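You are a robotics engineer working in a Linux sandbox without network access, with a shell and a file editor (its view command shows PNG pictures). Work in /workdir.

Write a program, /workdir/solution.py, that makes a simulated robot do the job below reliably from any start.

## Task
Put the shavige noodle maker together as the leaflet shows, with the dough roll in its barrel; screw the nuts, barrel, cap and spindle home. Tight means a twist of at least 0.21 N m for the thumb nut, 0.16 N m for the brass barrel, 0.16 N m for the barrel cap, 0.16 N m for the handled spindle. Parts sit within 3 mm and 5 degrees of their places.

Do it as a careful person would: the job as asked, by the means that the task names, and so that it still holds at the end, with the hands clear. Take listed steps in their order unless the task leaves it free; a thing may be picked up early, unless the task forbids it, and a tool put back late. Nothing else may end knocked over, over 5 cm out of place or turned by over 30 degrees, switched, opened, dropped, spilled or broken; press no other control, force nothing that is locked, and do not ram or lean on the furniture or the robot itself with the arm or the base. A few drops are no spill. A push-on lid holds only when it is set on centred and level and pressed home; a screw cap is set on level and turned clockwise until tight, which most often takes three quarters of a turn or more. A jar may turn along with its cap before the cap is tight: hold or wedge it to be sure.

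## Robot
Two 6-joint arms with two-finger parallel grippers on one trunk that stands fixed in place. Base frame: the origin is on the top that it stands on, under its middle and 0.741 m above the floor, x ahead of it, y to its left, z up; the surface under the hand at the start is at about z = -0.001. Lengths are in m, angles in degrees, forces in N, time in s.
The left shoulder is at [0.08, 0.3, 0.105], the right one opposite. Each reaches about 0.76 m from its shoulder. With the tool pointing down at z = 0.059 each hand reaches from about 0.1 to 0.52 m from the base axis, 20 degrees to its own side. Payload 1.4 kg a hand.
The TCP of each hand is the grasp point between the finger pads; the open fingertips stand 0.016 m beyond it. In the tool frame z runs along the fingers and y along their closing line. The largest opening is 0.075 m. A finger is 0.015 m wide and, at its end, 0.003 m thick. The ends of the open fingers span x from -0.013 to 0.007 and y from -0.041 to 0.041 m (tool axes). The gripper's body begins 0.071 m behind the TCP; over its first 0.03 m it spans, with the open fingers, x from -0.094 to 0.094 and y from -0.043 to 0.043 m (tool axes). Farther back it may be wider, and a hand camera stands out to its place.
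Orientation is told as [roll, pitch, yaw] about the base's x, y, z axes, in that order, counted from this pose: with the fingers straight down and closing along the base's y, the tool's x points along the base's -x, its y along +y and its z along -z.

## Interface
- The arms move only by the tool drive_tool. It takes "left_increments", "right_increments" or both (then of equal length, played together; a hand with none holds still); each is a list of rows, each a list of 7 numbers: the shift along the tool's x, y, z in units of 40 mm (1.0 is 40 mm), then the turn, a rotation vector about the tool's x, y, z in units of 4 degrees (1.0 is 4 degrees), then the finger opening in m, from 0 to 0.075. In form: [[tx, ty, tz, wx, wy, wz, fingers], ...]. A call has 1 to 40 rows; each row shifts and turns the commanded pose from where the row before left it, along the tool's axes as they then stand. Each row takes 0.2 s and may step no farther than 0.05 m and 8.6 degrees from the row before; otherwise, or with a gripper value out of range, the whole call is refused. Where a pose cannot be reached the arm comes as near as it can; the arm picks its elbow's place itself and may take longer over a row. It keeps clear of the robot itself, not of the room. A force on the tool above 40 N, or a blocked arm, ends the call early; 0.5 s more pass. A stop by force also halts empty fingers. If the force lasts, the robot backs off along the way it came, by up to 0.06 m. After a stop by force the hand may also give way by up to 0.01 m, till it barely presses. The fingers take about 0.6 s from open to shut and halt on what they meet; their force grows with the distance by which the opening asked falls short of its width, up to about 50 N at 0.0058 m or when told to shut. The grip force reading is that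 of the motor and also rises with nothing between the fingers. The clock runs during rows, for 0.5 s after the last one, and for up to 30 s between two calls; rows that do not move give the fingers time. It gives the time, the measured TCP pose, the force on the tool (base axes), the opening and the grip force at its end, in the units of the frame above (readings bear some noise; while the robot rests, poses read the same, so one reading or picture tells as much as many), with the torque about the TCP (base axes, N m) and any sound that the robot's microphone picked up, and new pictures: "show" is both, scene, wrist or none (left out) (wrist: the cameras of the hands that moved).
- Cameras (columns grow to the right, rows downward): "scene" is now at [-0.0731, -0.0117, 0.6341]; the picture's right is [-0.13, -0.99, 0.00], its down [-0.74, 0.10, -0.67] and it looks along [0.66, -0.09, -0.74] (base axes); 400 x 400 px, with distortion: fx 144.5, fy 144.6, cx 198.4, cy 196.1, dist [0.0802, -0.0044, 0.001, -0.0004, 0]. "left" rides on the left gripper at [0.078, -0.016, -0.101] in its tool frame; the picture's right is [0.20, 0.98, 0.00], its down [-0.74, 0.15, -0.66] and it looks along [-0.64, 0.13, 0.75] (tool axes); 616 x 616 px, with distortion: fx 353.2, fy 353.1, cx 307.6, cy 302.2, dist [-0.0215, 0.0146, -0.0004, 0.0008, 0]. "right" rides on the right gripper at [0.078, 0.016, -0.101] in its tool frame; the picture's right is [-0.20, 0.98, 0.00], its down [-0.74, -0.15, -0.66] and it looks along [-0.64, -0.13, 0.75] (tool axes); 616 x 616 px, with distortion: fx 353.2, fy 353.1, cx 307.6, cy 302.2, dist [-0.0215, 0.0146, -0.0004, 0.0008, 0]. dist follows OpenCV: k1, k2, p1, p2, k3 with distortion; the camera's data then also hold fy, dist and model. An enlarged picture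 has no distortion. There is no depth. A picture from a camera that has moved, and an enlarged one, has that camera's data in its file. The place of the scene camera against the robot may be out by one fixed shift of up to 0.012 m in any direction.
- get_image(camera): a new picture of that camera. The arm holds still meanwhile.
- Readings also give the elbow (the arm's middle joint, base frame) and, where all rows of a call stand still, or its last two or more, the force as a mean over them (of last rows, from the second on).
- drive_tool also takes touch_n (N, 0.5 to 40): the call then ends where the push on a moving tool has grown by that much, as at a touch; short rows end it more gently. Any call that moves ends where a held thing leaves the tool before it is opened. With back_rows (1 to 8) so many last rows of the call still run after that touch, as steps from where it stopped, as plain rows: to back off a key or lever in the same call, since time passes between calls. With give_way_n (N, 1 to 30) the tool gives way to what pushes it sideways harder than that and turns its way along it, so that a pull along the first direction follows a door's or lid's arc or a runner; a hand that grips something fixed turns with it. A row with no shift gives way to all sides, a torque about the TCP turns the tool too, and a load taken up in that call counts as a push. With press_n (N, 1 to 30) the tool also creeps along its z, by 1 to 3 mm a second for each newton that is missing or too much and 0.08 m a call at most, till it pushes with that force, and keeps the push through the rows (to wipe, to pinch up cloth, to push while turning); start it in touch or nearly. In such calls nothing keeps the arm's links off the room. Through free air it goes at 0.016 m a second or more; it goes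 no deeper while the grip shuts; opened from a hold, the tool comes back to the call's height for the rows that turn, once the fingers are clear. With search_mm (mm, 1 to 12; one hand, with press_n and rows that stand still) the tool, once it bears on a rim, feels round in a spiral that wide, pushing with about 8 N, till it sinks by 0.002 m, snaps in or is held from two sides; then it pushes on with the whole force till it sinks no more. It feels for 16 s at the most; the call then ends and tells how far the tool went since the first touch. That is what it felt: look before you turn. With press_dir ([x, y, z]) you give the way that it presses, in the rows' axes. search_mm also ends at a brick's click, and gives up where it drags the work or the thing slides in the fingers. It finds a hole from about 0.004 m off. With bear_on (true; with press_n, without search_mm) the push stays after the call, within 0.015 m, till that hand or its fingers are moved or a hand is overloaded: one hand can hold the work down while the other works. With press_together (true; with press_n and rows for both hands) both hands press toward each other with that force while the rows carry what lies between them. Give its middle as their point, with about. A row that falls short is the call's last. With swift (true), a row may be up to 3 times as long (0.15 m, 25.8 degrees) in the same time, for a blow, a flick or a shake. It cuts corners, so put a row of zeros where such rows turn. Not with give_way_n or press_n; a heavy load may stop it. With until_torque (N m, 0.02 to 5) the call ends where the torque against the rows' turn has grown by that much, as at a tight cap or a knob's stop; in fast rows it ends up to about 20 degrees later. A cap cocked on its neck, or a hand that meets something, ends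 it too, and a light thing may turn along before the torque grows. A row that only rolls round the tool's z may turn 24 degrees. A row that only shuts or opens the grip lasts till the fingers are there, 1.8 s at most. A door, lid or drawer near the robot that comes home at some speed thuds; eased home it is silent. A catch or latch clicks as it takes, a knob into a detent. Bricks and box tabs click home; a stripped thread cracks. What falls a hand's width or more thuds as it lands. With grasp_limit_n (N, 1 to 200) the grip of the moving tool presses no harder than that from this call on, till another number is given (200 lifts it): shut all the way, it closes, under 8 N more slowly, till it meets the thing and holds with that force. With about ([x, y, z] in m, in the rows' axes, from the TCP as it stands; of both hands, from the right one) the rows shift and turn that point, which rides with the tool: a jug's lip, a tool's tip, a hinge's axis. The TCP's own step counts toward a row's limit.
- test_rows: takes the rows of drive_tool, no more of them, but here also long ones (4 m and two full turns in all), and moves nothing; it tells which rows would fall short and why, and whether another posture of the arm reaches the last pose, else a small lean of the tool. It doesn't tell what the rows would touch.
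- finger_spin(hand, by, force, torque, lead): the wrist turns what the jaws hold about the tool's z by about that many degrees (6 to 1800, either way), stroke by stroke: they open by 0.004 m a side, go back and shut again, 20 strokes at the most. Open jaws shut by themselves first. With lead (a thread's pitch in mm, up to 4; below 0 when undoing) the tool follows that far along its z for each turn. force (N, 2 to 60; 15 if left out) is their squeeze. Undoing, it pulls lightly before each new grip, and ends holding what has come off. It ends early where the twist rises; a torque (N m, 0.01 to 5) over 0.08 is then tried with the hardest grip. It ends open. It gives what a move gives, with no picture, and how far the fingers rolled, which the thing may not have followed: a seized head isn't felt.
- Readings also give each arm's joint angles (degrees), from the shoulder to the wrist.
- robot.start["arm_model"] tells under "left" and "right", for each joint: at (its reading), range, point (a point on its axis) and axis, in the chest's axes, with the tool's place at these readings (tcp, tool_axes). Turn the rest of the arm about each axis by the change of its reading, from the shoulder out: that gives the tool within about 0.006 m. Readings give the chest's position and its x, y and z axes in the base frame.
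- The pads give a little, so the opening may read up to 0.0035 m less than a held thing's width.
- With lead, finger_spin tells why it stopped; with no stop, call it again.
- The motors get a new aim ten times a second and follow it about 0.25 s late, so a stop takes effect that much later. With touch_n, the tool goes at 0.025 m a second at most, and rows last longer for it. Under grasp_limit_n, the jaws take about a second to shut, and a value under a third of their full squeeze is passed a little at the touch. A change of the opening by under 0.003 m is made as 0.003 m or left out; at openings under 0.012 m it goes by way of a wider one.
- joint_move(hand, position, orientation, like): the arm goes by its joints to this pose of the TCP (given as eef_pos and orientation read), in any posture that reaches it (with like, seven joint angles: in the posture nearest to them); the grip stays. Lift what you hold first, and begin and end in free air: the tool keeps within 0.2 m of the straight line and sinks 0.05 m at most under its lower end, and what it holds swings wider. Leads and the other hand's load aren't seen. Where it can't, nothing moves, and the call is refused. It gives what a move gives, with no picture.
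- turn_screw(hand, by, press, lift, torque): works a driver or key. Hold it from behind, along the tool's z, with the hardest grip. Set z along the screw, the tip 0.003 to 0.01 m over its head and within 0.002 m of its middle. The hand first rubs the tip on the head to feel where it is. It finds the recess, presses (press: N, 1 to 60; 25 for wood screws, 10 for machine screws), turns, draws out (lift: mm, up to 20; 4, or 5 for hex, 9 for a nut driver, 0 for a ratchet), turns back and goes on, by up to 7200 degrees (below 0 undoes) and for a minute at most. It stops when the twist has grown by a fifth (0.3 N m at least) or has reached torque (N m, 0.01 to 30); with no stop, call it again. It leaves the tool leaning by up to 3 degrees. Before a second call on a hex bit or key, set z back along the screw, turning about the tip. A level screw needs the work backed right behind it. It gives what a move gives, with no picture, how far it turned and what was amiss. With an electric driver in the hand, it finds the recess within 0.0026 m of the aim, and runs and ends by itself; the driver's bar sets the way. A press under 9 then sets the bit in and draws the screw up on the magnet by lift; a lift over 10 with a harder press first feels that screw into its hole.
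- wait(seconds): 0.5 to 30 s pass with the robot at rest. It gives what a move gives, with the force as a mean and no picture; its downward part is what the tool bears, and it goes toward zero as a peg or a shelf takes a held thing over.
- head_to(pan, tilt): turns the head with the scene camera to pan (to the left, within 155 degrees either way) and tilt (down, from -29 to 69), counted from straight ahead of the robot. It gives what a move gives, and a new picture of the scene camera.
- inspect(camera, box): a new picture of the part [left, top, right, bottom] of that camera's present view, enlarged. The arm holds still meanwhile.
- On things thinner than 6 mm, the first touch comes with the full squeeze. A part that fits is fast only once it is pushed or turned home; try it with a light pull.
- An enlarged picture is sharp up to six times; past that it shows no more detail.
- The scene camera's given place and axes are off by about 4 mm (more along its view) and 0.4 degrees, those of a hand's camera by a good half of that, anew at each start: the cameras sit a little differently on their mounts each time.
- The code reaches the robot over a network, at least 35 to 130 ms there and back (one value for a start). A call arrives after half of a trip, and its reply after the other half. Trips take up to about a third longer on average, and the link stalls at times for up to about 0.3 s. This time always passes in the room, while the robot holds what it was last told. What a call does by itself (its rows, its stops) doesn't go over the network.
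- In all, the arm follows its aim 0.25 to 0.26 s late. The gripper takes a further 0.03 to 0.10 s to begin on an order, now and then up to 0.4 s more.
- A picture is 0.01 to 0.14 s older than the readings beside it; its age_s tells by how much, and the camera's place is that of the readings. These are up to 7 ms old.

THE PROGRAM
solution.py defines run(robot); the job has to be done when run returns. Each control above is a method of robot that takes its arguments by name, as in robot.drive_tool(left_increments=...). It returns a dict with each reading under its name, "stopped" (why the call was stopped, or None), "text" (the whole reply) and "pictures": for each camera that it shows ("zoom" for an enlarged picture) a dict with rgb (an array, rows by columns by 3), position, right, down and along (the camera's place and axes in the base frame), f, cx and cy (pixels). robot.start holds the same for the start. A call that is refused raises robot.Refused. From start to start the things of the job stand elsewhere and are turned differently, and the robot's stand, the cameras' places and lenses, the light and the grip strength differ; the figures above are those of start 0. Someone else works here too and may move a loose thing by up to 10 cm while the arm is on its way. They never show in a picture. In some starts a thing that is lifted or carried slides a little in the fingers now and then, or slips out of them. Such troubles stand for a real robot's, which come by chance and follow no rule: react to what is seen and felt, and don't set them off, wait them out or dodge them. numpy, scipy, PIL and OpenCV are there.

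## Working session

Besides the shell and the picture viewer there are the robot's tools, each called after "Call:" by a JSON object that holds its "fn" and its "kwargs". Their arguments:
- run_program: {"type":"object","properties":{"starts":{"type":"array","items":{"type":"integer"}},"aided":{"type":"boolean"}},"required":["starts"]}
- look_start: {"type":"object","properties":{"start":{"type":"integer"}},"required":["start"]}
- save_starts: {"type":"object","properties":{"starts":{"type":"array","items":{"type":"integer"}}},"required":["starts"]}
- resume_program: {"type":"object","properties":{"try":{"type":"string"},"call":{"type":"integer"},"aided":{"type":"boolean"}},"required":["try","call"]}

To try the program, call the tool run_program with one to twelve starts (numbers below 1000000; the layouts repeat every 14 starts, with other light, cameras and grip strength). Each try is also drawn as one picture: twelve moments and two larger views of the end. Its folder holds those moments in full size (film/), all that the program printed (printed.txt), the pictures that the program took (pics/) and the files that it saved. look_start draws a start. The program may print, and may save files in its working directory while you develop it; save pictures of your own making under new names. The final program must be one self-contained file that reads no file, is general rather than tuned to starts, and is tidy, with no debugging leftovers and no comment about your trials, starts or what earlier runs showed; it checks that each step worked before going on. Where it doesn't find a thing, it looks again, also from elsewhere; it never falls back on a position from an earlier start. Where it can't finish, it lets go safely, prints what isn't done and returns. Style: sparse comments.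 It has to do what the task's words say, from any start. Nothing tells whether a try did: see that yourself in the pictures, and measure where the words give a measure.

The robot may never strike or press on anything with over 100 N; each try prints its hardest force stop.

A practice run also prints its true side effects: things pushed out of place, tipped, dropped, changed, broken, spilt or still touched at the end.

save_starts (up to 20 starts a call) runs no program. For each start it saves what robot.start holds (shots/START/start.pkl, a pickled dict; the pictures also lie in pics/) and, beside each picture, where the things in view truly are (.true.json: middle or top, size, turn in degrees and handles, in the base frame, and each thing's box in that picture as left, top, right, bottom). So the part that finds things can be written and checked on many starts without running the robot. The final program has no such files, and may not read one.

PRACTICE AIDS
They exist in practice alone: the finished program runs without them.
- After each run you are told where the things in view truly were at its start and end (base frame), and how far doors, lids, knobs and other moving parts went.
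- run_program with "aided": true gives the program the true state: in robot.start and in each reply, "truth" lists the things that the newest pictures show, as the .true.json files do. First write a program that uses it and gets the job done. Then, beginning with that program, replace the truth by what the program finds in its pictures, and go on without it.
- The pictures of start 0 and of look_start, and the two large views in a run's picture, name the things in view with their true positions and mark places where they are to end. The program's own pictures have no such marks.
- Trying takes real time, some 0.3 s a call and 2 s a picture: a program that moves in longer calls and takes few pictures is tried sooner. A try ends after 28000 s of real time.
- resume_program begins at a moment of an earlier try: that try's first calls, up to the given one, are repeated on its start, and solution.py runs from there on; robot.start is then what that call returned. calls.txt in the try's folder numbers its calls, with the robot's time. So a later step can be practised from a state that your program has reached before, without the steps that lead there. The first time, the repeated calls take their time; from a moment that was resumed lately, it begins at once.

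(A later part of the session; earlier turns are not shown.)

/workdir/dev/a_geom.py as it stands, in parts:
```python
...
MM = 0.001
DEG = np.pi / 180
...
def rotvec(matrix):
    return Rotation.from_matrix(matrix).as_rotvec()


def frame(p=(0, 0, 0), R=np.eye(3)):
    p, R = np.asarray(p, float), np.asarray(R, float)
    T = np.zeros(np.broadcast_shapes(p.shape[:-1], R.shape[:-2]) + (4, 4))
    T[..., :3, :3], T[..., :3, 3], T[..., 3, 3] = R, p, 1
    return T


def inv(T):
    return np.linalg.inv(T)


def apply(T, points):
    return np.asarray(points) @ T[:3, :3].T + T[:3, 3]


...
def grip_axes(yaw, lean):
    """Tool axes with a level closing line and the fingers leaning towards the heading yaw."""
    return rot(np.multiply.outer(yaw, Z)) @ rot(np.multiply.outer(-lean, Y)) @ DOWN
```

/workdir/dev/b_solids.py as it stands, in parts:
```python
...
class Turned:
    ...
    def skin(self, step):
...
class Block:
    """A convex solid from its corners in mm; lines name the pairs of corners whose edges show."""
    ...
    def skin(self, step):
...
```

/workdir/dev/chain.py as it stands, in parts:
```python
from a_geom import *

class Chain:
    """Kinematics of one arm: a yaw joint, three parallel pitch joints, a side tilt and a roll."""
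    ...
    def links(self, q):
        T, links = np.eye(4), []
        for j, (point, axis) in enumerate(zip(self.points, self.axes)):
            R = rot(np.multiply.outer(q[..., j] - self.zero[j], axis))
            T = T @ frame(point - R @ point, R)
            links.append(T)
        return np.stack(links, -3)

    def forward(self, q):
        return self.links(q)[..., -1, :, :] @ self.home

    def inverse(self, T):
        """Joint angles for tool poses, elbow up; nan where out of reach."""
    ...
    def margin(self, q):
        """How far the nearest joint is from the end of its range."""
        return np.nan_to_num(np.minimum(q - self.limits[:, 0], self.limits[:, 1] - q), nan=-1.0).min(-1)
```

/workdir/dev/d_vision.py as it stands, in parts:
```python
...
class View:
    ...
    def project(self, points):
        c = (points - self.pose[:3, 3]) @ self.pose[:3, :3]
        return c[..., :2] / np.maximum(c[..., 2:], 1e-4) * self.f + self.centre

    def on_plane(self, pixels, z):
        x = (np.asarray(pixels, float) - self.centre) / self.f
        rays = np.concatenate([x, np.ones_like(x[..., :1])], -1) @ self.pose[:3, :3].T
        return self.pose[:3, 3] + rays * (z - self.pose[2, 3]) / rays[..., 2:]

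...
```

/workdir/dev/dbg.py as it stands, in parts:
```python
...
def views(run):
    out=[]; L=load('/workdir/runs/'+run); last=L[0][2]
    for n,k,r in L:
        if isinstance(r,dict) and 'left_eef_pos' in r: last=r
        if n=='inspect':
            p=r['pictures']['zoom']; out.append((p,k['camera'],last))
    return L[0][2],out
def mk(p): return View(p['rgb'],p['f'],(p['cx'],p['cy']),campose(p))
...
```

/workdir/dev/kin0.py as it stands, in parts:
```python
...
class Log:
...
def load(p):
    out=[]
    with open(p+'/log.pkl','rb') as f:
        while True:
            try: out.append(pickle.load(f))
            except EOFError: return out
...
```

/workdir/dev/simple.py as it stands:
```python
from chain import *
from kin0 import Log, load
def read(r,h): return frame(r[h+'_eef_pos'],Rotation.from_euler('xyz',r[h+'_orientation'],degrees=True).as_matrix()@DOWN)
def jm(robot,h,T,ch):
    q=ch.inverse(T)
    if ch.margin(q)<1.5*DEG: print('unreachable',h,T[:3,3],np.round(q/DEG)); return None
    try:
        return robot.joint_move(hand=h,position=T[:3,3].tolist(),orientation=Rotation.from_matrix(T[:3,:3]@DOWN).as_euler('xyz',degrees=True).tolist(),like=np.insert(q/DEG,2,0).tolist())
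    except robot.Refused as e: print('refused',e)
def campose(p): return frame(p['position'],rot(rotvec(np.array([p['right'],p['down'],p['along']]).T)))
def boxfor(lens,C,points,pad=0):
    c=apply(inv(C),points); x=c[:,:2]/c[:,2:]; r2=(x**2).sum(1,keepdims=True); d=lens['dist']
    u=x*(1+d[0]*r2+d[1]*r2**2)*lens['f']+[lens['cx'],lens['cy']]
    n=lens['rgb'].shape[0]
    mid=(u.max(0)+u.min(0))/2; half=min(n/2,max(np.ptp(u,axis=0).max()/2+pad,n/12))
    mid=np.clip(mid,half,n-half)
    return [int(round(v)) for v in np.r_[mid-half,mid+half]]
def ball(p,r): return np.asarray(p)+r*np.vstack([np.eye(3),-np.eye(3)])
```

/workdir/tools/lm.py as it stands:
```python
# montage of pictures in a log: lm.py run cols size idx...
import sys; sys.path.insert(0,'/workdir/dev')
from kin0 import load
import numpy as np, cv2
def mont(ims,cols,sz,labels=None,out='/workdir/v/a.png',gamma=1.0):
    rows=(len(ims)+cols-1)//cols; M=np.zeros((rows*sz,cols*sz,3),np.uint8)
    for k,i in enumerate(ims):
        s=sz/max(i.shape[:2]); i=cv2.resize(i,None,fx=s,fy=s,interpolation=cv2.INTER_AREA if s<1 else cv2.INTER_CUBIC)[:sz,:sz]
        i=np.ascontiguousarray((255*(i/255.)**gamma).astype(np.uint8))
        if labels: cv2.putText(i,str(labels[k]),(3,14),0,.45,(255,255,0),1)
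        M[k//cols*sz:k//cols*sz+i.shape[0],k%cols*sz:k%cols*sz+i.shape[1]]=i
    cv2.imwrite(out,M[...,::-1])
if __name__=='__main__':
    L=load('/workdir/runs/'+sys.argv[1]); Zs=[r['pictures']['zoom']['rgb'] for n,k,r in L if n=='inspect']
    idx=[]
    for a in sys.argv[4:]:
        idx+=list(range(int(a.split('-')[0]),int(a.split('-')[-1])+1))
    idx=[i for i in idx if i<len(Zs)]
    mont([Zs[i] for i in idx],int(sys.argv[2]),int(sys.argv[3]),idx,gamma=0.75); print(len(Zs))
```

View /workdir/runs/007_start2/film.png

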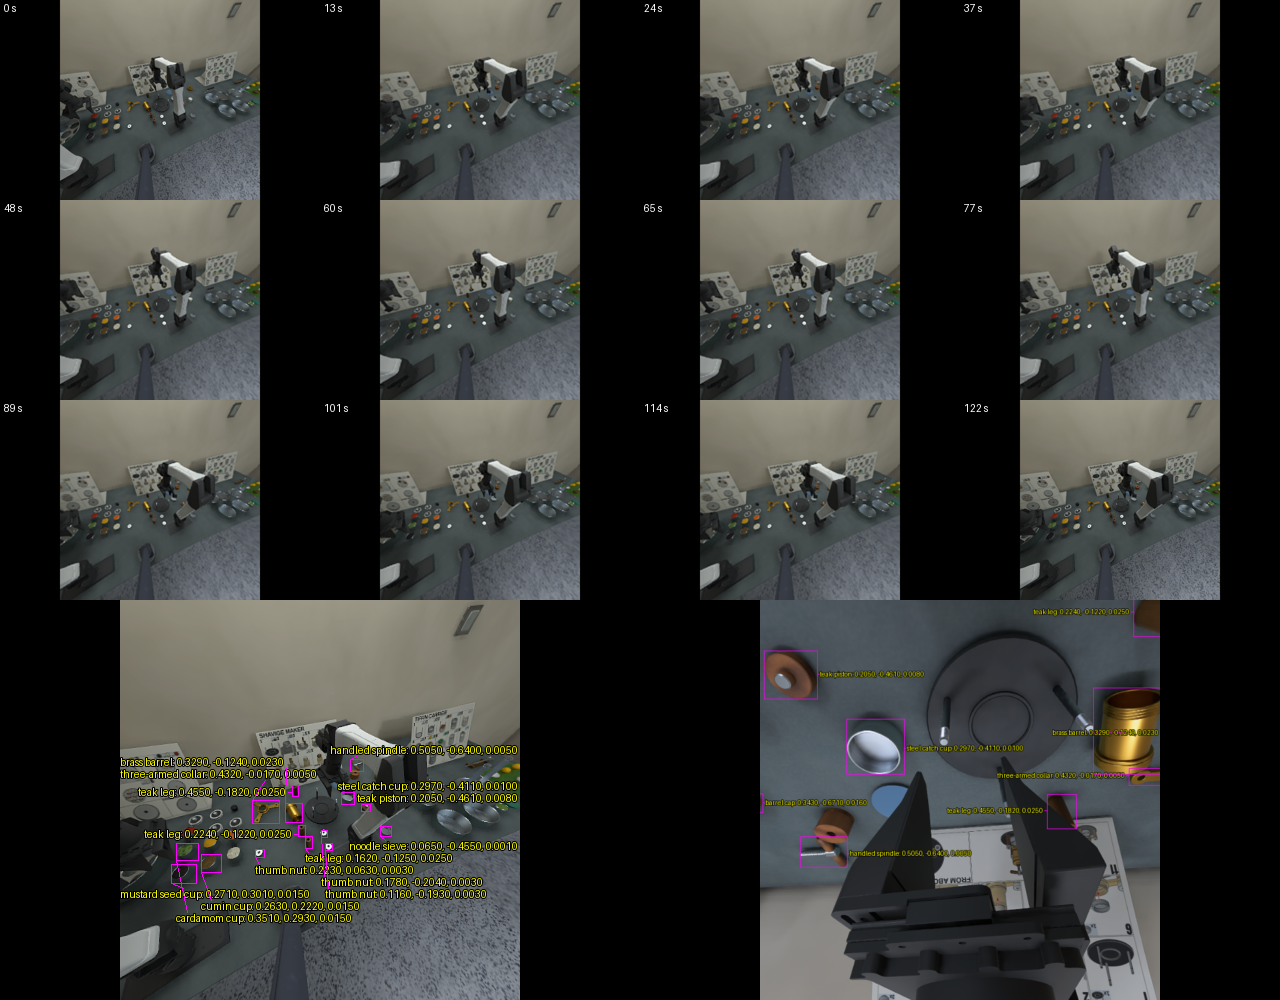

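```bash
cd /workdir
cat > solution.py <<'EOF'
import sys, pickle; sys.path.insert(0,'/workdir/dev')
from simple import *
def row(a,b,w):
    D=inv(a)@b; return [*map(float,D[:3,3]/.04),*map(float,rotvec(D[:3,:3])/DEG/4),w]
def run(robot):
    robot=Log(robot); s=robot.start; H=('left','right')
    ch={h:Chain(s['arm_model'][h],s['chest position']) for h in H}
    mount={h:inv(read(s,h))@campose(s['pictures'][h]) for h in ch}
    rng=np.random.default_rng(0); rec=[]
    def lookat(h,p,lo,hi,rad):
        for i in range(5000):
            q=rng.uniform(*ch[h].limits.T); T=ch[h].forward(q); C=T@mount[h]; c=apply(inv(C),p)
            if (C[:3,3]>lo).all() and (C[:3,3]<hi).all() and c[2]>0.2 and abs(c[0]/c[2])<.3 and -.6<c[1]/c[2]<-.3 and T[2,3]>.13 and ch[h].margin(q)>3*DEG and abs(ch[h].inverse(T)-q).max()<.01:
                r=jm(robot,h,T,ch[h])
                if r: r=robot.wait(seconds=.5); robot.inspect(camera=h,box=[0,0,616,616]); return
        print('none',p)
    def lookat(h,p,lo,hi):
        q=rng.uniform(*ch[h].limits.T,(200000,6)); T=ch[h].forward(q); C=T@mount[h]; c=np.einsum('ni,nij->nj',p-C[:,:3,3],C[:,:3,:3])
        ok=(C[:,:3,3]>lo).all(1)&(C[:,:3,3]<hi).all(1)&(c[:,2]>.2)&(T[:,2,3]>.14)&(ch[h].margin(q)>3*DEG)&(abs(ch[h].inverse(T)-q).max(1)<.01)
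        k=np.argmin(np.where(ok,norm(c[:,:2]/c[:,2:]-[0,-.42],axis=1),9))
        r=jm(robot,h,T[k],ch[h])
        if r: r=robot.wait(seconds=.5); robot.inspect(camera=h,box=[60,0,556,496])
    A=frame((0.33,-0.2,0.17),grip_axes(20*DEG,15*DEG)); jm(robot,'right',A,ch['right'])
    lookat('left',[0.33,-.2,.28],[.15,.1,.2],[.35,.25,.36])
    lookat('left',[0.15,-.27,.25],[.1,.3,.2],[.35,.45,.4])
    lookat('left',[0.0,0,.1],[.25,.1,.15],[.45,.3,.3])
    lookat('left',[0.06,-.3,.05],[.2,-.05,.15],[.35,.1,.3])
    A=frame((0.33,-0.2,0.17),grip_axes(100*DEG,5*DEG)); jm(robot,'right',A,ch['right'])
    lookat('left',[0.33,-.2,.26],[.25,.12,.2],[.4,.25,.36])
    jm(robot,'left',frame((0.1,0.6,0.25),grip_axes(80*DEG,30*DEG)),ch['left'])
    A=frame((0.33,-0.3,0.15),grip_axes(0.,10*DEG)); jm(robot,'right',A,ch['right'])
    while len(rec)<300:
        a=rng.uniform(-110,110)*DEG; r=rng.uniform(.09,.24) if len(rec)<200 else rng.uniform(.15,.45)
        if len(rec)>=200: a=rng.uniform(65,100)*DEG
        T=frame((.06+r*np.cos(a),-.3+r*np.sin(a),rng.uniform(0,.08)),grip_axes(a+rng.uniform(-115,115)*DEG,rng.uniform(-25,35)*DEG))
        q=ch['right'].inverse(T)
        if ch['right'].margin(q)<2*DEG: continue
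        q0=ch['right'].inverse(A); P=ch['right'].forward(q0+np.linspace(0,1,7)[:,None]*(q-q0))
        r=robot.test_rows(right_increments=[row(a,b,.06) for a,b in zip(P,P[1:])]); rec.append((q,r['text']))
    pickle.dump(rec,open('rec.pkl','wb'))
EOF
```

```text
(no output)
```

Call:
{"fn": "run_program", "kwargs": {"starts": [0], "aided": true}}

```text
start 0: the program ran to its end; ended at 66 s after 319 calls; force stops 0; side effects: none; picture: runs/008_start0/film.png
truly, at the start (base frame, m): steel catch cup middle [0.34, -0.192, 0.014], turned 87.0 degrees; teak leg middle [0.177, 0.008, 0.029], turned 170.0 degrees; teak leg middle [0.254, 0.278, 0.029], turned -34.0 degrees; teak leg middle [0.476, 0.079, 0.029], turned -93.0 degrees; three-armed collar middle [0.462, 0.184, 0.009], turned 80.0 degrees; noodle sieve middle [0.323, -0.452, 0.005], turned -163.0 degrees; steamed dough roll middle [0.482, -0.155, 0.019], turned 80.0 degrees; teak piston middle [0.398, -0.321, 0.011], turned 92.0 degrees; thumb nut middle [0.19, 0.081, 0.007], turned 49.0 degrees; thumb nut middle [0.323, 0.135, 0.007], turned 34.0 degrees; thumb nut middle [0.204, -0.104, 0.007], turned -110.0 degrees; brass barrel middle [0.5, -0.427, 0.026], turned -151.0 degrees; barrel cap middle [0.149, -0.191, 0.019], turned -68.0 degrees; handled spindle middle [0.192, -0.314, 0.009], turned -76.0 degrees; masoor dal cup middle [0.345, 0.345, 0.019], turned 87.0 degrees; window cup lid middle [0.425, 0.341, 0.009], turned 87.0 degrees
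truly, at the end (base frame, m): steel catch cup middle [0.34, -0.192, 0.014], turned 87.0 degrees; teak leg middle [0.177, 0.008, 0.029], turned 170.0 degrees; teak leg middle [0.254, 0.278, 0.029], turned -34.0 degrees; teak leg middle [0.476, 0.079, 0.029], turned -93.0 degrees; three-armed collar middle [0.462, 0.184, 0.009], turned 80.0 degrees; noodle sieve middle [0.323, -0.452, 0.005], turned -163.0 degrees; steamed dough roll middle [0.482, -0.155, 0.019], turned 80.0 degrees; teak piston middle [0.398, -0.321, 0.011], turned 92.0 degrees; thumb nut middle [0.19, 0.081, 0.007], turned 49.0 degrees; thumb nut middle [0.323, 0.135, 0.007], turned 34.0 degrees; thumb nut middle [0.204, -0.104, 0.007], turned -110.0 degrees; brass barrel middle [0.5, -0.427, 0.026], turned -151.0 degrees; barrel cap middle [0.149, -0.191, 0.019], turned -68.0 degrees; handled spindle middle [0.192, -0.314, 0.009], turned -76.0 degrees; spindle holder middle [0.469, -0.332, 0.017], turned 87.0 degrees; blue saucer middle [0.452, -0.196, 0.001], turned 90.0 degrees
```

```bash
cd /workdir && cat > /tmp/an.py <<'EOF'
import sys,pickle,collections,re; sys.path.insert(0,'/workdir/dev')
from dbg import *
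rec=pickle.load(open('runs/008_start0/rec.pkl','rb'))
c=collections.Counter(re.sub(r'[-\d.]+','#',t)[:300] for q,t in rec)
for k,v in c.most_common(6): print(v,k)
print([t for q,t in rec if len(t)>100][:3])
s,V=views('008_start0'); ch=Chain(s['arm_model']['right'],s['chest position']); ims=[]
for p,cam,r in V:
    v=mk(p); im=cv2.resize((255*(v.rgb/255.)**.55).astype(np.uint8),(616,616)); Lk=ch.links(ch.inverse(read(r,'right')))
    P=np.array([apply(L,x) for L,x in zip(Lk,ch.points)]+[apply(Lk[3],ch.wrist),read(r,'right')[:3,3]]+[[0,0,z] for z in(0,.1,.2,.3)])
    for u in v.project(P): cv2.circle(im,tuple(u.astype(int)),3,(255,0,0),-1)
    ims.append(im)
mont(ims,3,560)
EOF
python3 /tmp/an.py
```

```text
193 every row is in reach
52 right hand would fall short: row # (row #: the arm would meet the robot's body; short by # m and # degrees; no clear posture reaches the last pose from here; it does with the tool turned by [#, #, #] degrees about the base axes)
33 right hand would fall short: row # (row #: the arm would meet the robot's body; short by # m and # degrees; no clear posture reaches the last pose from here)
10 right hand would fall short: row #, # (row #: the arm would meet the robot's body; short by # m and # degrees; no clear posture reaches the last pose from here)
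7 right hand would fall short: row #, # (row #: the arm would meet the robot's body; short by # m and # degrees; no clear posture reaches the last pose from here; it does with the tool turned by [#, #, #] degrees about the base axes)
2 right hand would fall short: row # (row #: the arm would meet the robot's body; short by # m and # degrees; another posture of the arm reaches the last pose)
["right hand would fall short: row 6 (row 6: the arm would meet the robot's body; short by 0.032 m and 18.0 degrees; no clear posture reaches the last pose from here)", "right hand would fall short: row 6 (row 6: the arm would meet the robot's body; short by 0.016 m and 1.0 degrees; no clear posture reaches the last pose from here; it does with the tool turned by [-15.0, -2.0, 1.0] degrees about the base axes)", "right hand would fall short: row 6 (row 6: the arm would meet the robot's body; short by 0.054 m and 12.0 degrees; another posture of the arm reaches the last pose)"]
```

View /workdir/v/a.png

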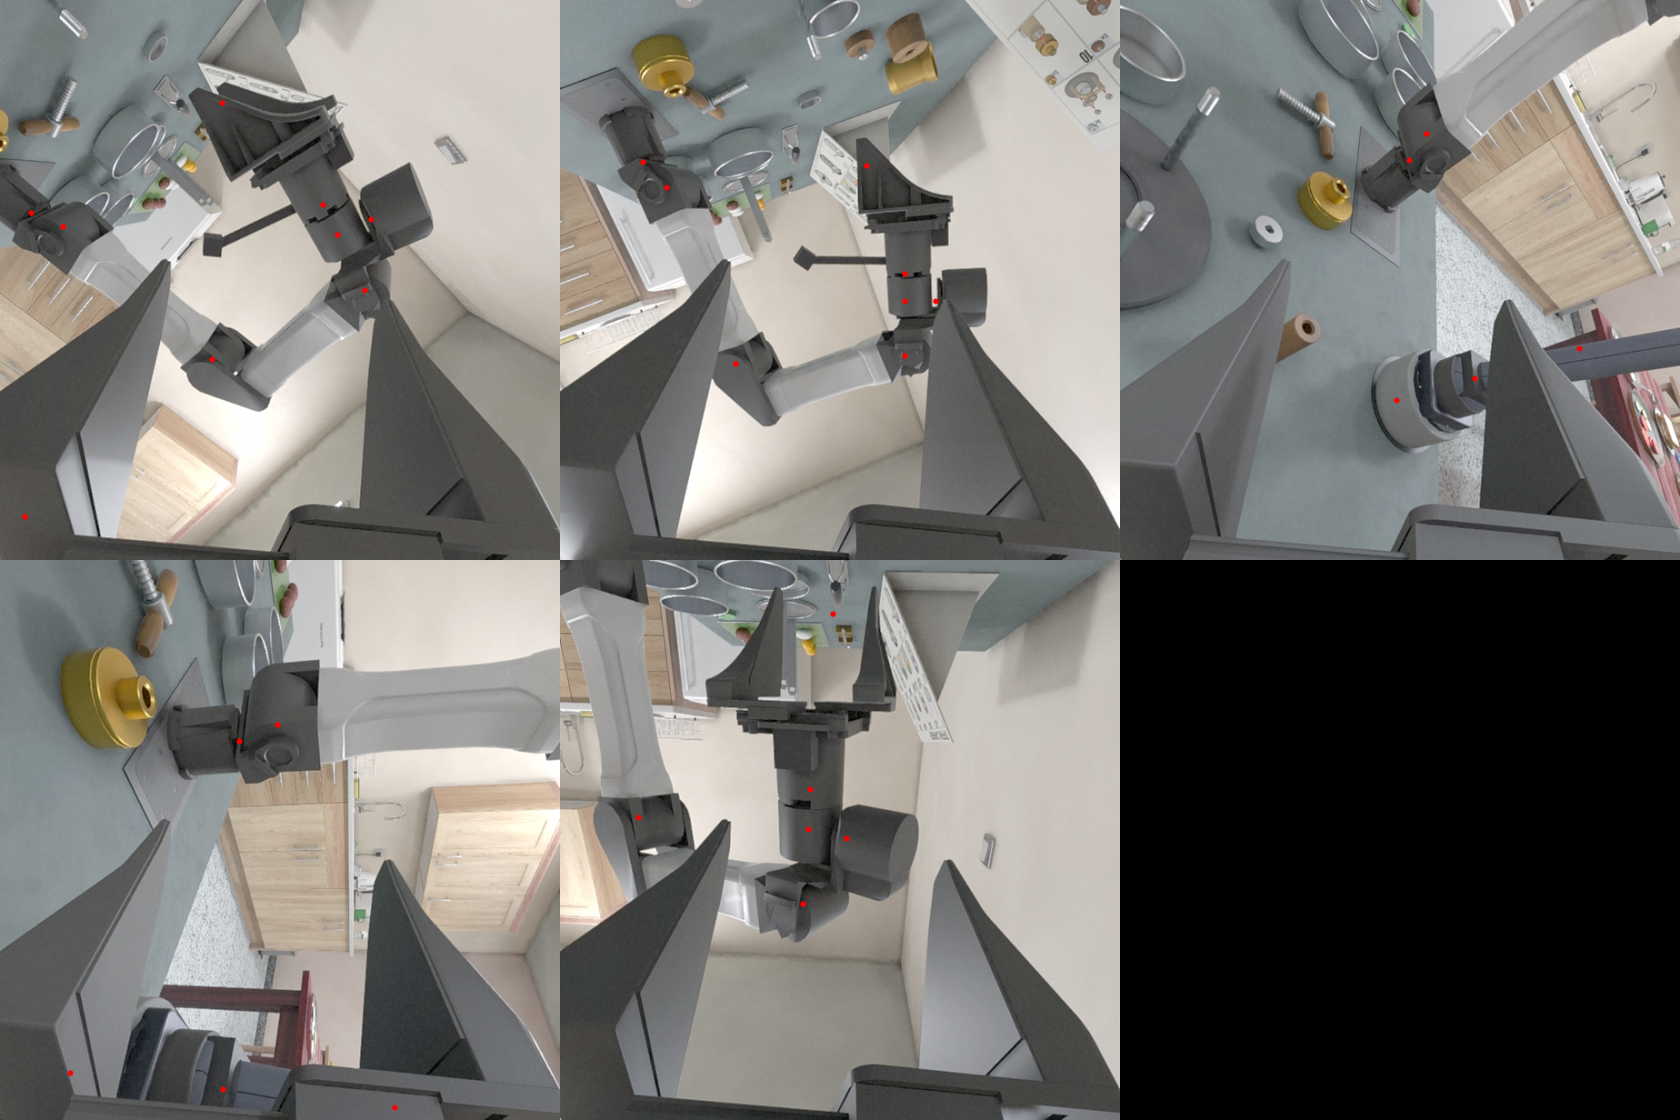

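```bash
cd /workdir/dev && git mv chain.py e_chain.py 2>/dev/null || mv chain.py e_chain.py; sed -i 's/^from a_geom import \*/from d_vision import */' e_chain.py && sed -i 's/^from chain import/from e_chain import/' simple.py && cat > f_body.py <<'EOF'
from e_chain import *


def finger(side):
    tip = [(5.8, 0, 14.3), (5.8, 2.5, 14.3), (-4.7, 0, 14.3), (-4.7, 2.5, 14.3)]
    knee = [(5.9, 0, -12.4), (5.9, 7.5, -12.4), (-17.6, 0, -0.5), (-17.6, 6, -0.5)]
    root = [(12, 5.7, -53.5), (6.1, 24.6, -53.5), (-77, 5.7, -53.5), (-77, 19.7, -53.5)]
    pieces = [(tip + knee, [(0, 1), (0, 2), (1, 5), (2, 6)]), (knee + root, [(2, 6)]),
              (box((-91, 12), (5, 33), (-68, -53.5)), [])]
    return [Block(np.multiply(corners, (1, side, 1)), lines=lines) for corners, lines in pieces]


def beads(a, b, radius, count):
    return np.c_[np.linspace(a, b, count), np.full(count, radius)]


def dots(solids, steps):
    return np.vstack([np.insert(s.skin(step * MM), 3, step * MM / 6, 1) for s, step in zip(solids, steps)])


FINGERS = {side: finger(side) for side in (-1, 1)}
PALM = [Block(box((-91, 9), (-46, 46), (-80, -60))), Block(box((-100, -12), (-32, 32), (-190, -80)))]
FINGER_DOTS = {side: dots(FINGERS[side], (6, 11, 16)) for side in FINGERS}
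PALM_DOTS = dots(PALM[:1], (16,))
POLE = np.vstack([beads((0, 0, 0.02), (0, 0, 0.08), 0.062, 3), beads((0, 0, 0.1), (-0.02, 0, 0.6), 0.04, 14)])


def gripper(tool, width):
    return [(FINGERS[side], tool @ frame(Y * side * width / 2)) for side in FINGERS] + [(PALM, tool)]


def carried(poses, balls):
    """Balls (x, y, z, radius) as they lie for each of the poses."""
    centres = balls[:, :3] @ np.swapaxes(poses[..., :3, :3], -1, -2) + poses[..., None, :3, 3]
    return np.concatenate([centres, np.broadcast_to(balls[:, 3:], centres.shape[:-1] + (1,))], -1)


def apart(a, b):
    """The least distance between two sets of balls."""
    p, q = a[..., :3], np.swapaxes(b[..., :3], -1, -2)
    squares = (p ** 2).sum(-1, keepdims=True) + (q ** 2).sum(-2, keepdims=True) - 2 * p @ q
    return (np.sqrt(np.maximum(squares, 0)) - a[..., 3:] - b[..., None, :, 3]).min((-1, -2))


class Hull:
    """The room that one arm takes up, as balls."""

    def __init__(self, chain, camera):
        self.chain = chain
        foot, shoulder, elbow, wrist, side, roll = chain.points
        self.links = [np.vstack([beads(foot * (1, 1, 0.2), foot, 0.042, 3), beads(shoulder, shoulder, 0.052, 1)]),
                      beads(shoulder, elbow, 0.04, 9),
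                      np.vstack([beads(elbow, elbow + 0.06 * Z, 0.046, 3), beads(elbow + 0.06 * Z, wrist, 0.036, 9)]),
                      beads(wrist + 0.03 * X, side + 0.03 * Z, 0.043, 3),
                      beads(chain.wrist, roll + 0.03 * X, 0.036, 3)]
        self.lens = np.vstack([beads(camera + (0.01, 0, -0.011), camera, 0.021, 1),
                               beads(camera, (-0.02, 0, -0.115), 0.009, 7),
                               beads((-0.086, 0, -0.09), (-0.086, 0, -0.105), 0.022, 2)])

    def hand(self, width):
        fingers = [FINGER_DOTS[side] + (0, side * width / 2, 0, 0) for side in FINGERS]
        return np.vstack(fingers + [PALM_DOTS, self.lens])

    def balls(self, q, hand):
        """The balls of each link and, last, those of the hand."""
        links = self.chain.links(q)
        poses = [links[..., k, :, :] for k in range(5)] + [links[..., 5, :, :] @ self.chain.home]
        return [carried(pose, balls) for pose, balls in zip(poses, self.links + [hand])]
EOF
cd .. && cat > /tmp/an.py <<'EOF'
import sys,pickle,collections,re; sys.path.insert(0,'/workdir/dev')
from dbg import *
from f_body import *
rec=pickle.load(open('runs/008_start0/rec.pkl','rb'))
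s,V=views('008_start0'); ch=Chain(s['arm_model']['right'],s['chest position']); ims=[]
hull=Hull(ch,(inv(read(s,'right'))@campose(s['pictures']['right']))[:3,3]); print(len(hull.hand(.06)))
Q=np.array([q for q,t in rec]); bad=np.array([bool(re.search(r'6 \(row',t)) for q,t in rec]); t0=time.time(); B=hull.balls(Q,hull.hand(.06))
n=len(hull.lens); parts={'hand':B[5][:,:-n],'cam':B[5][:,-n:-2],'w':np.concatenate([B[3],B[4],B[5][:,-2:]],1)}
D={k+n:apart(p,b) for k,p in parts.items() for n,b in (('-foot',B[0]),('-upper',B[1]),('-fore',B[2]),('-pfoot',POLE[:3]),('-pole',POLE[3:])) if k+n!='w-fore'}
print(time.time()-t0)
thr={k:d[~bad].min() for k,d in D.items()}; print({k:np.round(np.sort(d[~bad])[:4]*1e3).tolist() for k,d in D.items()})
M=np.array(list(D.values())); names=list(D)
for i in np.flatnonzero(bad):
    if M[:,i].min()>0.0: k=M[:,i].argmin(); T=ch.forward(Q[i]); print(names[k],round(M[k,i]*1e3),np.round(T[:3,3]*1e3),np.round(Q[i]/DEG),re.search('short by ([^;]*)',rec[i][1]).group(1))
for p,cam,r in V:
    v=mk(p); im=cv2.resize((255*(v.rgb/255.)**.55).astype(np.uint8),(616,616))
    P=np.vstack(hull.balls(ch.inverse(read(r,'right')),hull.hand(.075))+[POLE]); z=apply(inv(v.pose),P[:,:3])[:,2]
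    for u,rr,zz in zip(v.project(P[:,:3]),P[:,3],z):
        if zz>.05: cv2.circle(im,tuple(u.astype(int)),int(rr/zz*v.f),(255,0,0),1)
    ims.append(im)
mont([ims[i] for i in (1,2,4)],3,500)
EOF
python3 /tmp/an.py
```

```text
440
0.09153246879577637
{'hand-foot': [-12.0, -8.0, -5.0, -4.0], 'hand-upper': [-0.0, 4.0, 7.0, 8.0], 'hand-fore': [108.0, 110.0, 110.0, 111.0], 'hand-pfoot': [-30.0, -27.0, -26.0, -21.0], 'hand-pole': [-20.0, -17.0, -13.0, -11.0], 'cam-foot': [-1.0, 0.0, 2.0, 3.0], 'cam-upper': [-1.0, 8.0, 10.0, 11.0], 'cam-fore': [75.0, 75.0, 76.0, 76.0], 'cam-pfoot': [-31.0, -1.0, 2.0, 5.0], 'cam-pole': [-20.0, -15.0, -11.0, -6.0], 'w-foot': [25.0, 30.0, 33.0, 39.0], 'w-upper': [37.0, 42.0, 45.0, 51.0], 'w-pfoot': [-26.0, -5.0, -5.0, 2.0], 'w-pole': [-22.0, -17.0, -11.0, 4.0]}
hand-foot 26 [  77. -142.   10.] [ 68. -15. 145.  51.  88.  62.] 0.016 m and 1.0 degrees
hand-foot 26 [ 174. -204.    2.] [ 67. -21. 152.  50.  98. -78.] 0.015 m and 10.0 degrees
hand-foot 2 [  83. -160.   70.] [104. -27. 138.  76. 123. 104.] 0.006 m and 2.0 degrees
hand-foot 18 [ 100. -444.   19.] [-90. -24. 148.  56.  91.  81.] 0.023 m and 14.0 degrees
hand-foot 3 [ 185. -317.    0.] [-21. -41. 159.  49.  68. -60.] 0.014 m and 3.0 degrees
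hand-foot 13 [  74. -190.   17.] [ 60.  -6. 142.  60.  82.  26.] 0.014 m and 2.0 degrees
hand-foot 4 [ 116. -382.   12.] [-78. -11. 146.  58.  84.  26.] 0.035 m and 17.0 degrees
hand-foot 8 [  84. -432.   11.] [-82. -28. 151.  57. 103.  88.] 0.042 m and 23.0 degrees
hand-foot 24 [  92. -140.   37.] [ 42. -18. 146.  57.  70.  73.] 0.005 m and 1.0 degrees
cam-pole 13 [  6. 144.  77.] [ 99.  28.  80.  51. 104.  33.] 0.069 m and 6.0 degrees
hand-pfoot 17 [ 23. 143.  24.] [ 94.  39.  73.  63.  73. -76.] 0.031 m and 7.0 degrees
hand-pfoot 26 [ 113. -148.    7.] [ 69. -19. 147.  55.  74. -98.] 0.012 m and 6.0 degrees
hand-pfoot 49 [ 92. 148.  11.] [ 86.  41.  73.  60. 104.  69.] 0.023 m and 1.0 degrees
```

View /workdir/v/a.png

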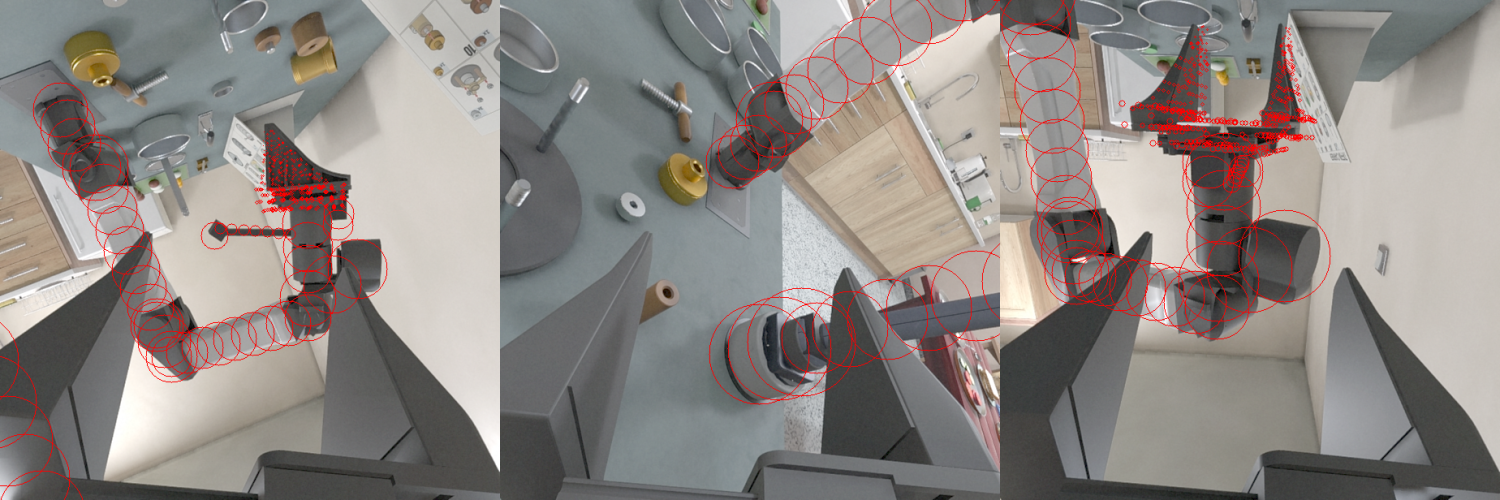

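```bash
cd /workdir && cat > /tmp/an.py <<'EOF'
import sys,pickle,collections,re,itertools; sys.path.insert(0,'/workdir/dev')
from dbg import *
from f_body import *
rec=pickle.load(open('runs/008_start0/rec.pkl','rb'))
s,V=views('008_start0'); ch=Chain(s['arm_model']['right'],s['chest position']); ims=[]
hull=Hull(ch,(inv(read(s,'right'))@campose(s['pictures']['right']))[:3,3])
Q=np.array([q for q,t in rec]); bad=np.array([bool(re.search(r'6 \(row',t)) for q,t in rec]); B=hull.balls(Q,hull.hand(.06))
other=np.min([apart(B[5],B[0])+.012,apart(B[5],B[1]),apart(np.concatenate(B[3:],1),POLE)+.015],0)
m=other>0; P=B[5][m]; b=bad[m]; out=[]
for x1,y1,z1 in itertools.product(np.arange(.09,.14,.005),np.arange(.09,.14,.005),np.arange(-.01,.03,.005)):
    d=np.stack([np.maximum(P[...,0]-x1,.12-x1-P[...,0]),abs(abs(P[...,1])-.3)-y1,P[...,2]-z1],-1); d=(norm(np.maximum(d,0),axis=-1)+np.minimum(d.max(-1),0)).min(1)
    thr=d[b].max(); out.append(((d[~b]<thr).sum(),x1,y1,z1,thr))
np.set_printoptions(precision=3); print(np.array(sorted(out)[:8]),b.sum())
v=mk(V[2][0]); print(v.on_plane(np.array([[1361-1120,127],[1351-1120,232],[1400-1120,265]])*616/560,0))
EOF
python3 /tmp/an.py
```

```text
[[55.     0.09   0.14   0.025  0.045]
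 [56.     0.09   0.135  0.025  0.048]
 [59.     0.09   0.14   0.02   0.05 ]
 [60.     0.09   0.125  0.025  0.054]
 [60.     0.09   0.13   0.025  0.051]
 [61.     0.09   0.115  0.025  0.061]
 [61.     0.09   0.12   0.025  0.057]
 [61.     0.09   0.13   0.02   0.055]] 25
[[ 0.095 -0.394  0.   ]
 [ 0.092 -0.186  0.   ]
 [-0.001 -0.198  0.   ]]
```

```bash
cd /workdir && cat >> /tmp/an.py <<'EOF'
d=np.stack([np.maximum(P[...,0]-.1,-.0-P[...,0]),abs(abs(P[...,1])-.3)-.1,P[...,2]-.0],-1); D=(norm(np.maximum(d,0),axis=-1)+np.minimum(d.max(-1),0)); k=D.argmin(1); D=D.min(1)
idx=np.flatnonzero(m)
for i in np.argsort(D):
    if b[i] or D[i]<.06: print('BAD' if b[i] else '   ',round(D[i]*1e3),np.round(P[i,k[i],:3]*1e3),round(other[idx[i]]*1e3),re.findall('short by ([^;]*)',rec[idx[i]][1]))
EOF
python3 /tmp/an.py | tail -n +12
```

```text
BAD -4 [  78. -394.   -4.] 1 ['0.02 m and 13.0 degrees']
BAD -3 [  87. -375.   -3.] 16 ['0.035 m and 17.0 degrees']
    -2 [  98. -245.   -2.] 17 []
BAD -1 [  94. -205.   -1.] 8 ['0.032 m and 18.0 degrees']
BAD -1 [  99. -353.   -3.] 5 ['0.035 m and 18.0 degrees']
BAD 0 [  77. -400.   -0.] 20 ['0.042 m and 23.0 degrees']
BAD 2 [  28. -389.    2.] 8 ['0.038 m and 16.0 degrees']
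BAD 2 [  91. -215.    2.] 25 ['0.014 m and 2.0 degrees']
BAD 11 [  75. -397.   11.] 7 ['0.035 m and 5.0 degrees']
    12 [ 111. -195.    0.] 54 []
BAD 13 [  92. -412.    5.] 30 ['0.023 m and 14.0 degrees']
BAD 15 [  73. -212.   15.] 7 ['0.041 m and 8.0 degrees']
BAD 17 [ 92. 183.   2.] 64 ['0.023 m and 1.0 degrees']
    19 [  27. -418.    7.] 50 []
BAD 19 [ 105. -181.    1.] 41 ['0.012 m and 6.0 degrees']
BAD 23 [ 116. -212.   16.] 38 ['0.015 m and 10.0 degrees']
BAD 24 [  74. -177.    6.] 38 ['0.016 m and 1.0 degrees']
    25 [ 124. -403.    6.] 36 []
BAD 26 [ 22. 176.  11.] 32 ['0.031 m and 7.0 degrees']
    30 [ 129. -388.    7.] 20 []
    32 [   6. -430.   11.] 17 []
BAD 35 [  90. -391.   35.] 9 ['0.023 m and 14.0 degrees']
    37 [122. 172.  10.] 65 []
BAD 37 [ 132. -361.   18.] 1 ['0.011 m and 3.0 degrees']
BAD 37 [  88. -179.   31.] 36 ['0.005 m and 1.0 degrees']
    38 [ 114. -187.   33.] 23 []
    39 [ 126. -213.   29.] 8 []
    40 [ 19. 166.  22.] 18 []
    42 [  48. -422.   36.] 11 []
    44 [ 140. -239.   18.] 19 []
BAD 44 [  52. -419.   40.] 9 ['0.016 m and 4.0 degrees']
    45 [ 144. -278.   11.] 20 []
BAD 46 [  57. -183.   42.] 7 ['0.023 m and 13.0 degrees']
    46 [ -17. -443.   -8.] 11 []
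    46 [ 141. -247.   21.] 4 []
BAD 47 [ 118. -292.   43.] 15 ['0.014 m and 3.0 degrees']
    51 [ 149. -313.   15.] 7 []
    53 [ 149. -315.   18.] 21 []
    53 [ 128. -437.   26.] 70 []
    54 [ 154. -376.   -7.] 14 []
BAD 56 [  87. -190.   55.] 14 ['0.006 m and 2.0 degrees']
    57 [ 138. -367.   42.] 8 []
    57 [ 157. -324.    5.] 31 []
    58 [  89. -158.   39.] 28 []
    59 [ 102. -143.   16.] 3 []
    59 [  -9. -436.   46.] 74 []
    59 [ 89. 163.  47.] 48 []
BAD 60 [  32. -191.   59.] 7 ['0.003 m and 2.0 degrees']
    60 [  58. -457.   18.] 63 []
BAD 70 [ -27. -197.   65.] 2 ['0.018 m and 11.0 degrees']
BAD 76 [-17. 167.  66.] 28 ['0.069 m and 6.0 degrees']
```

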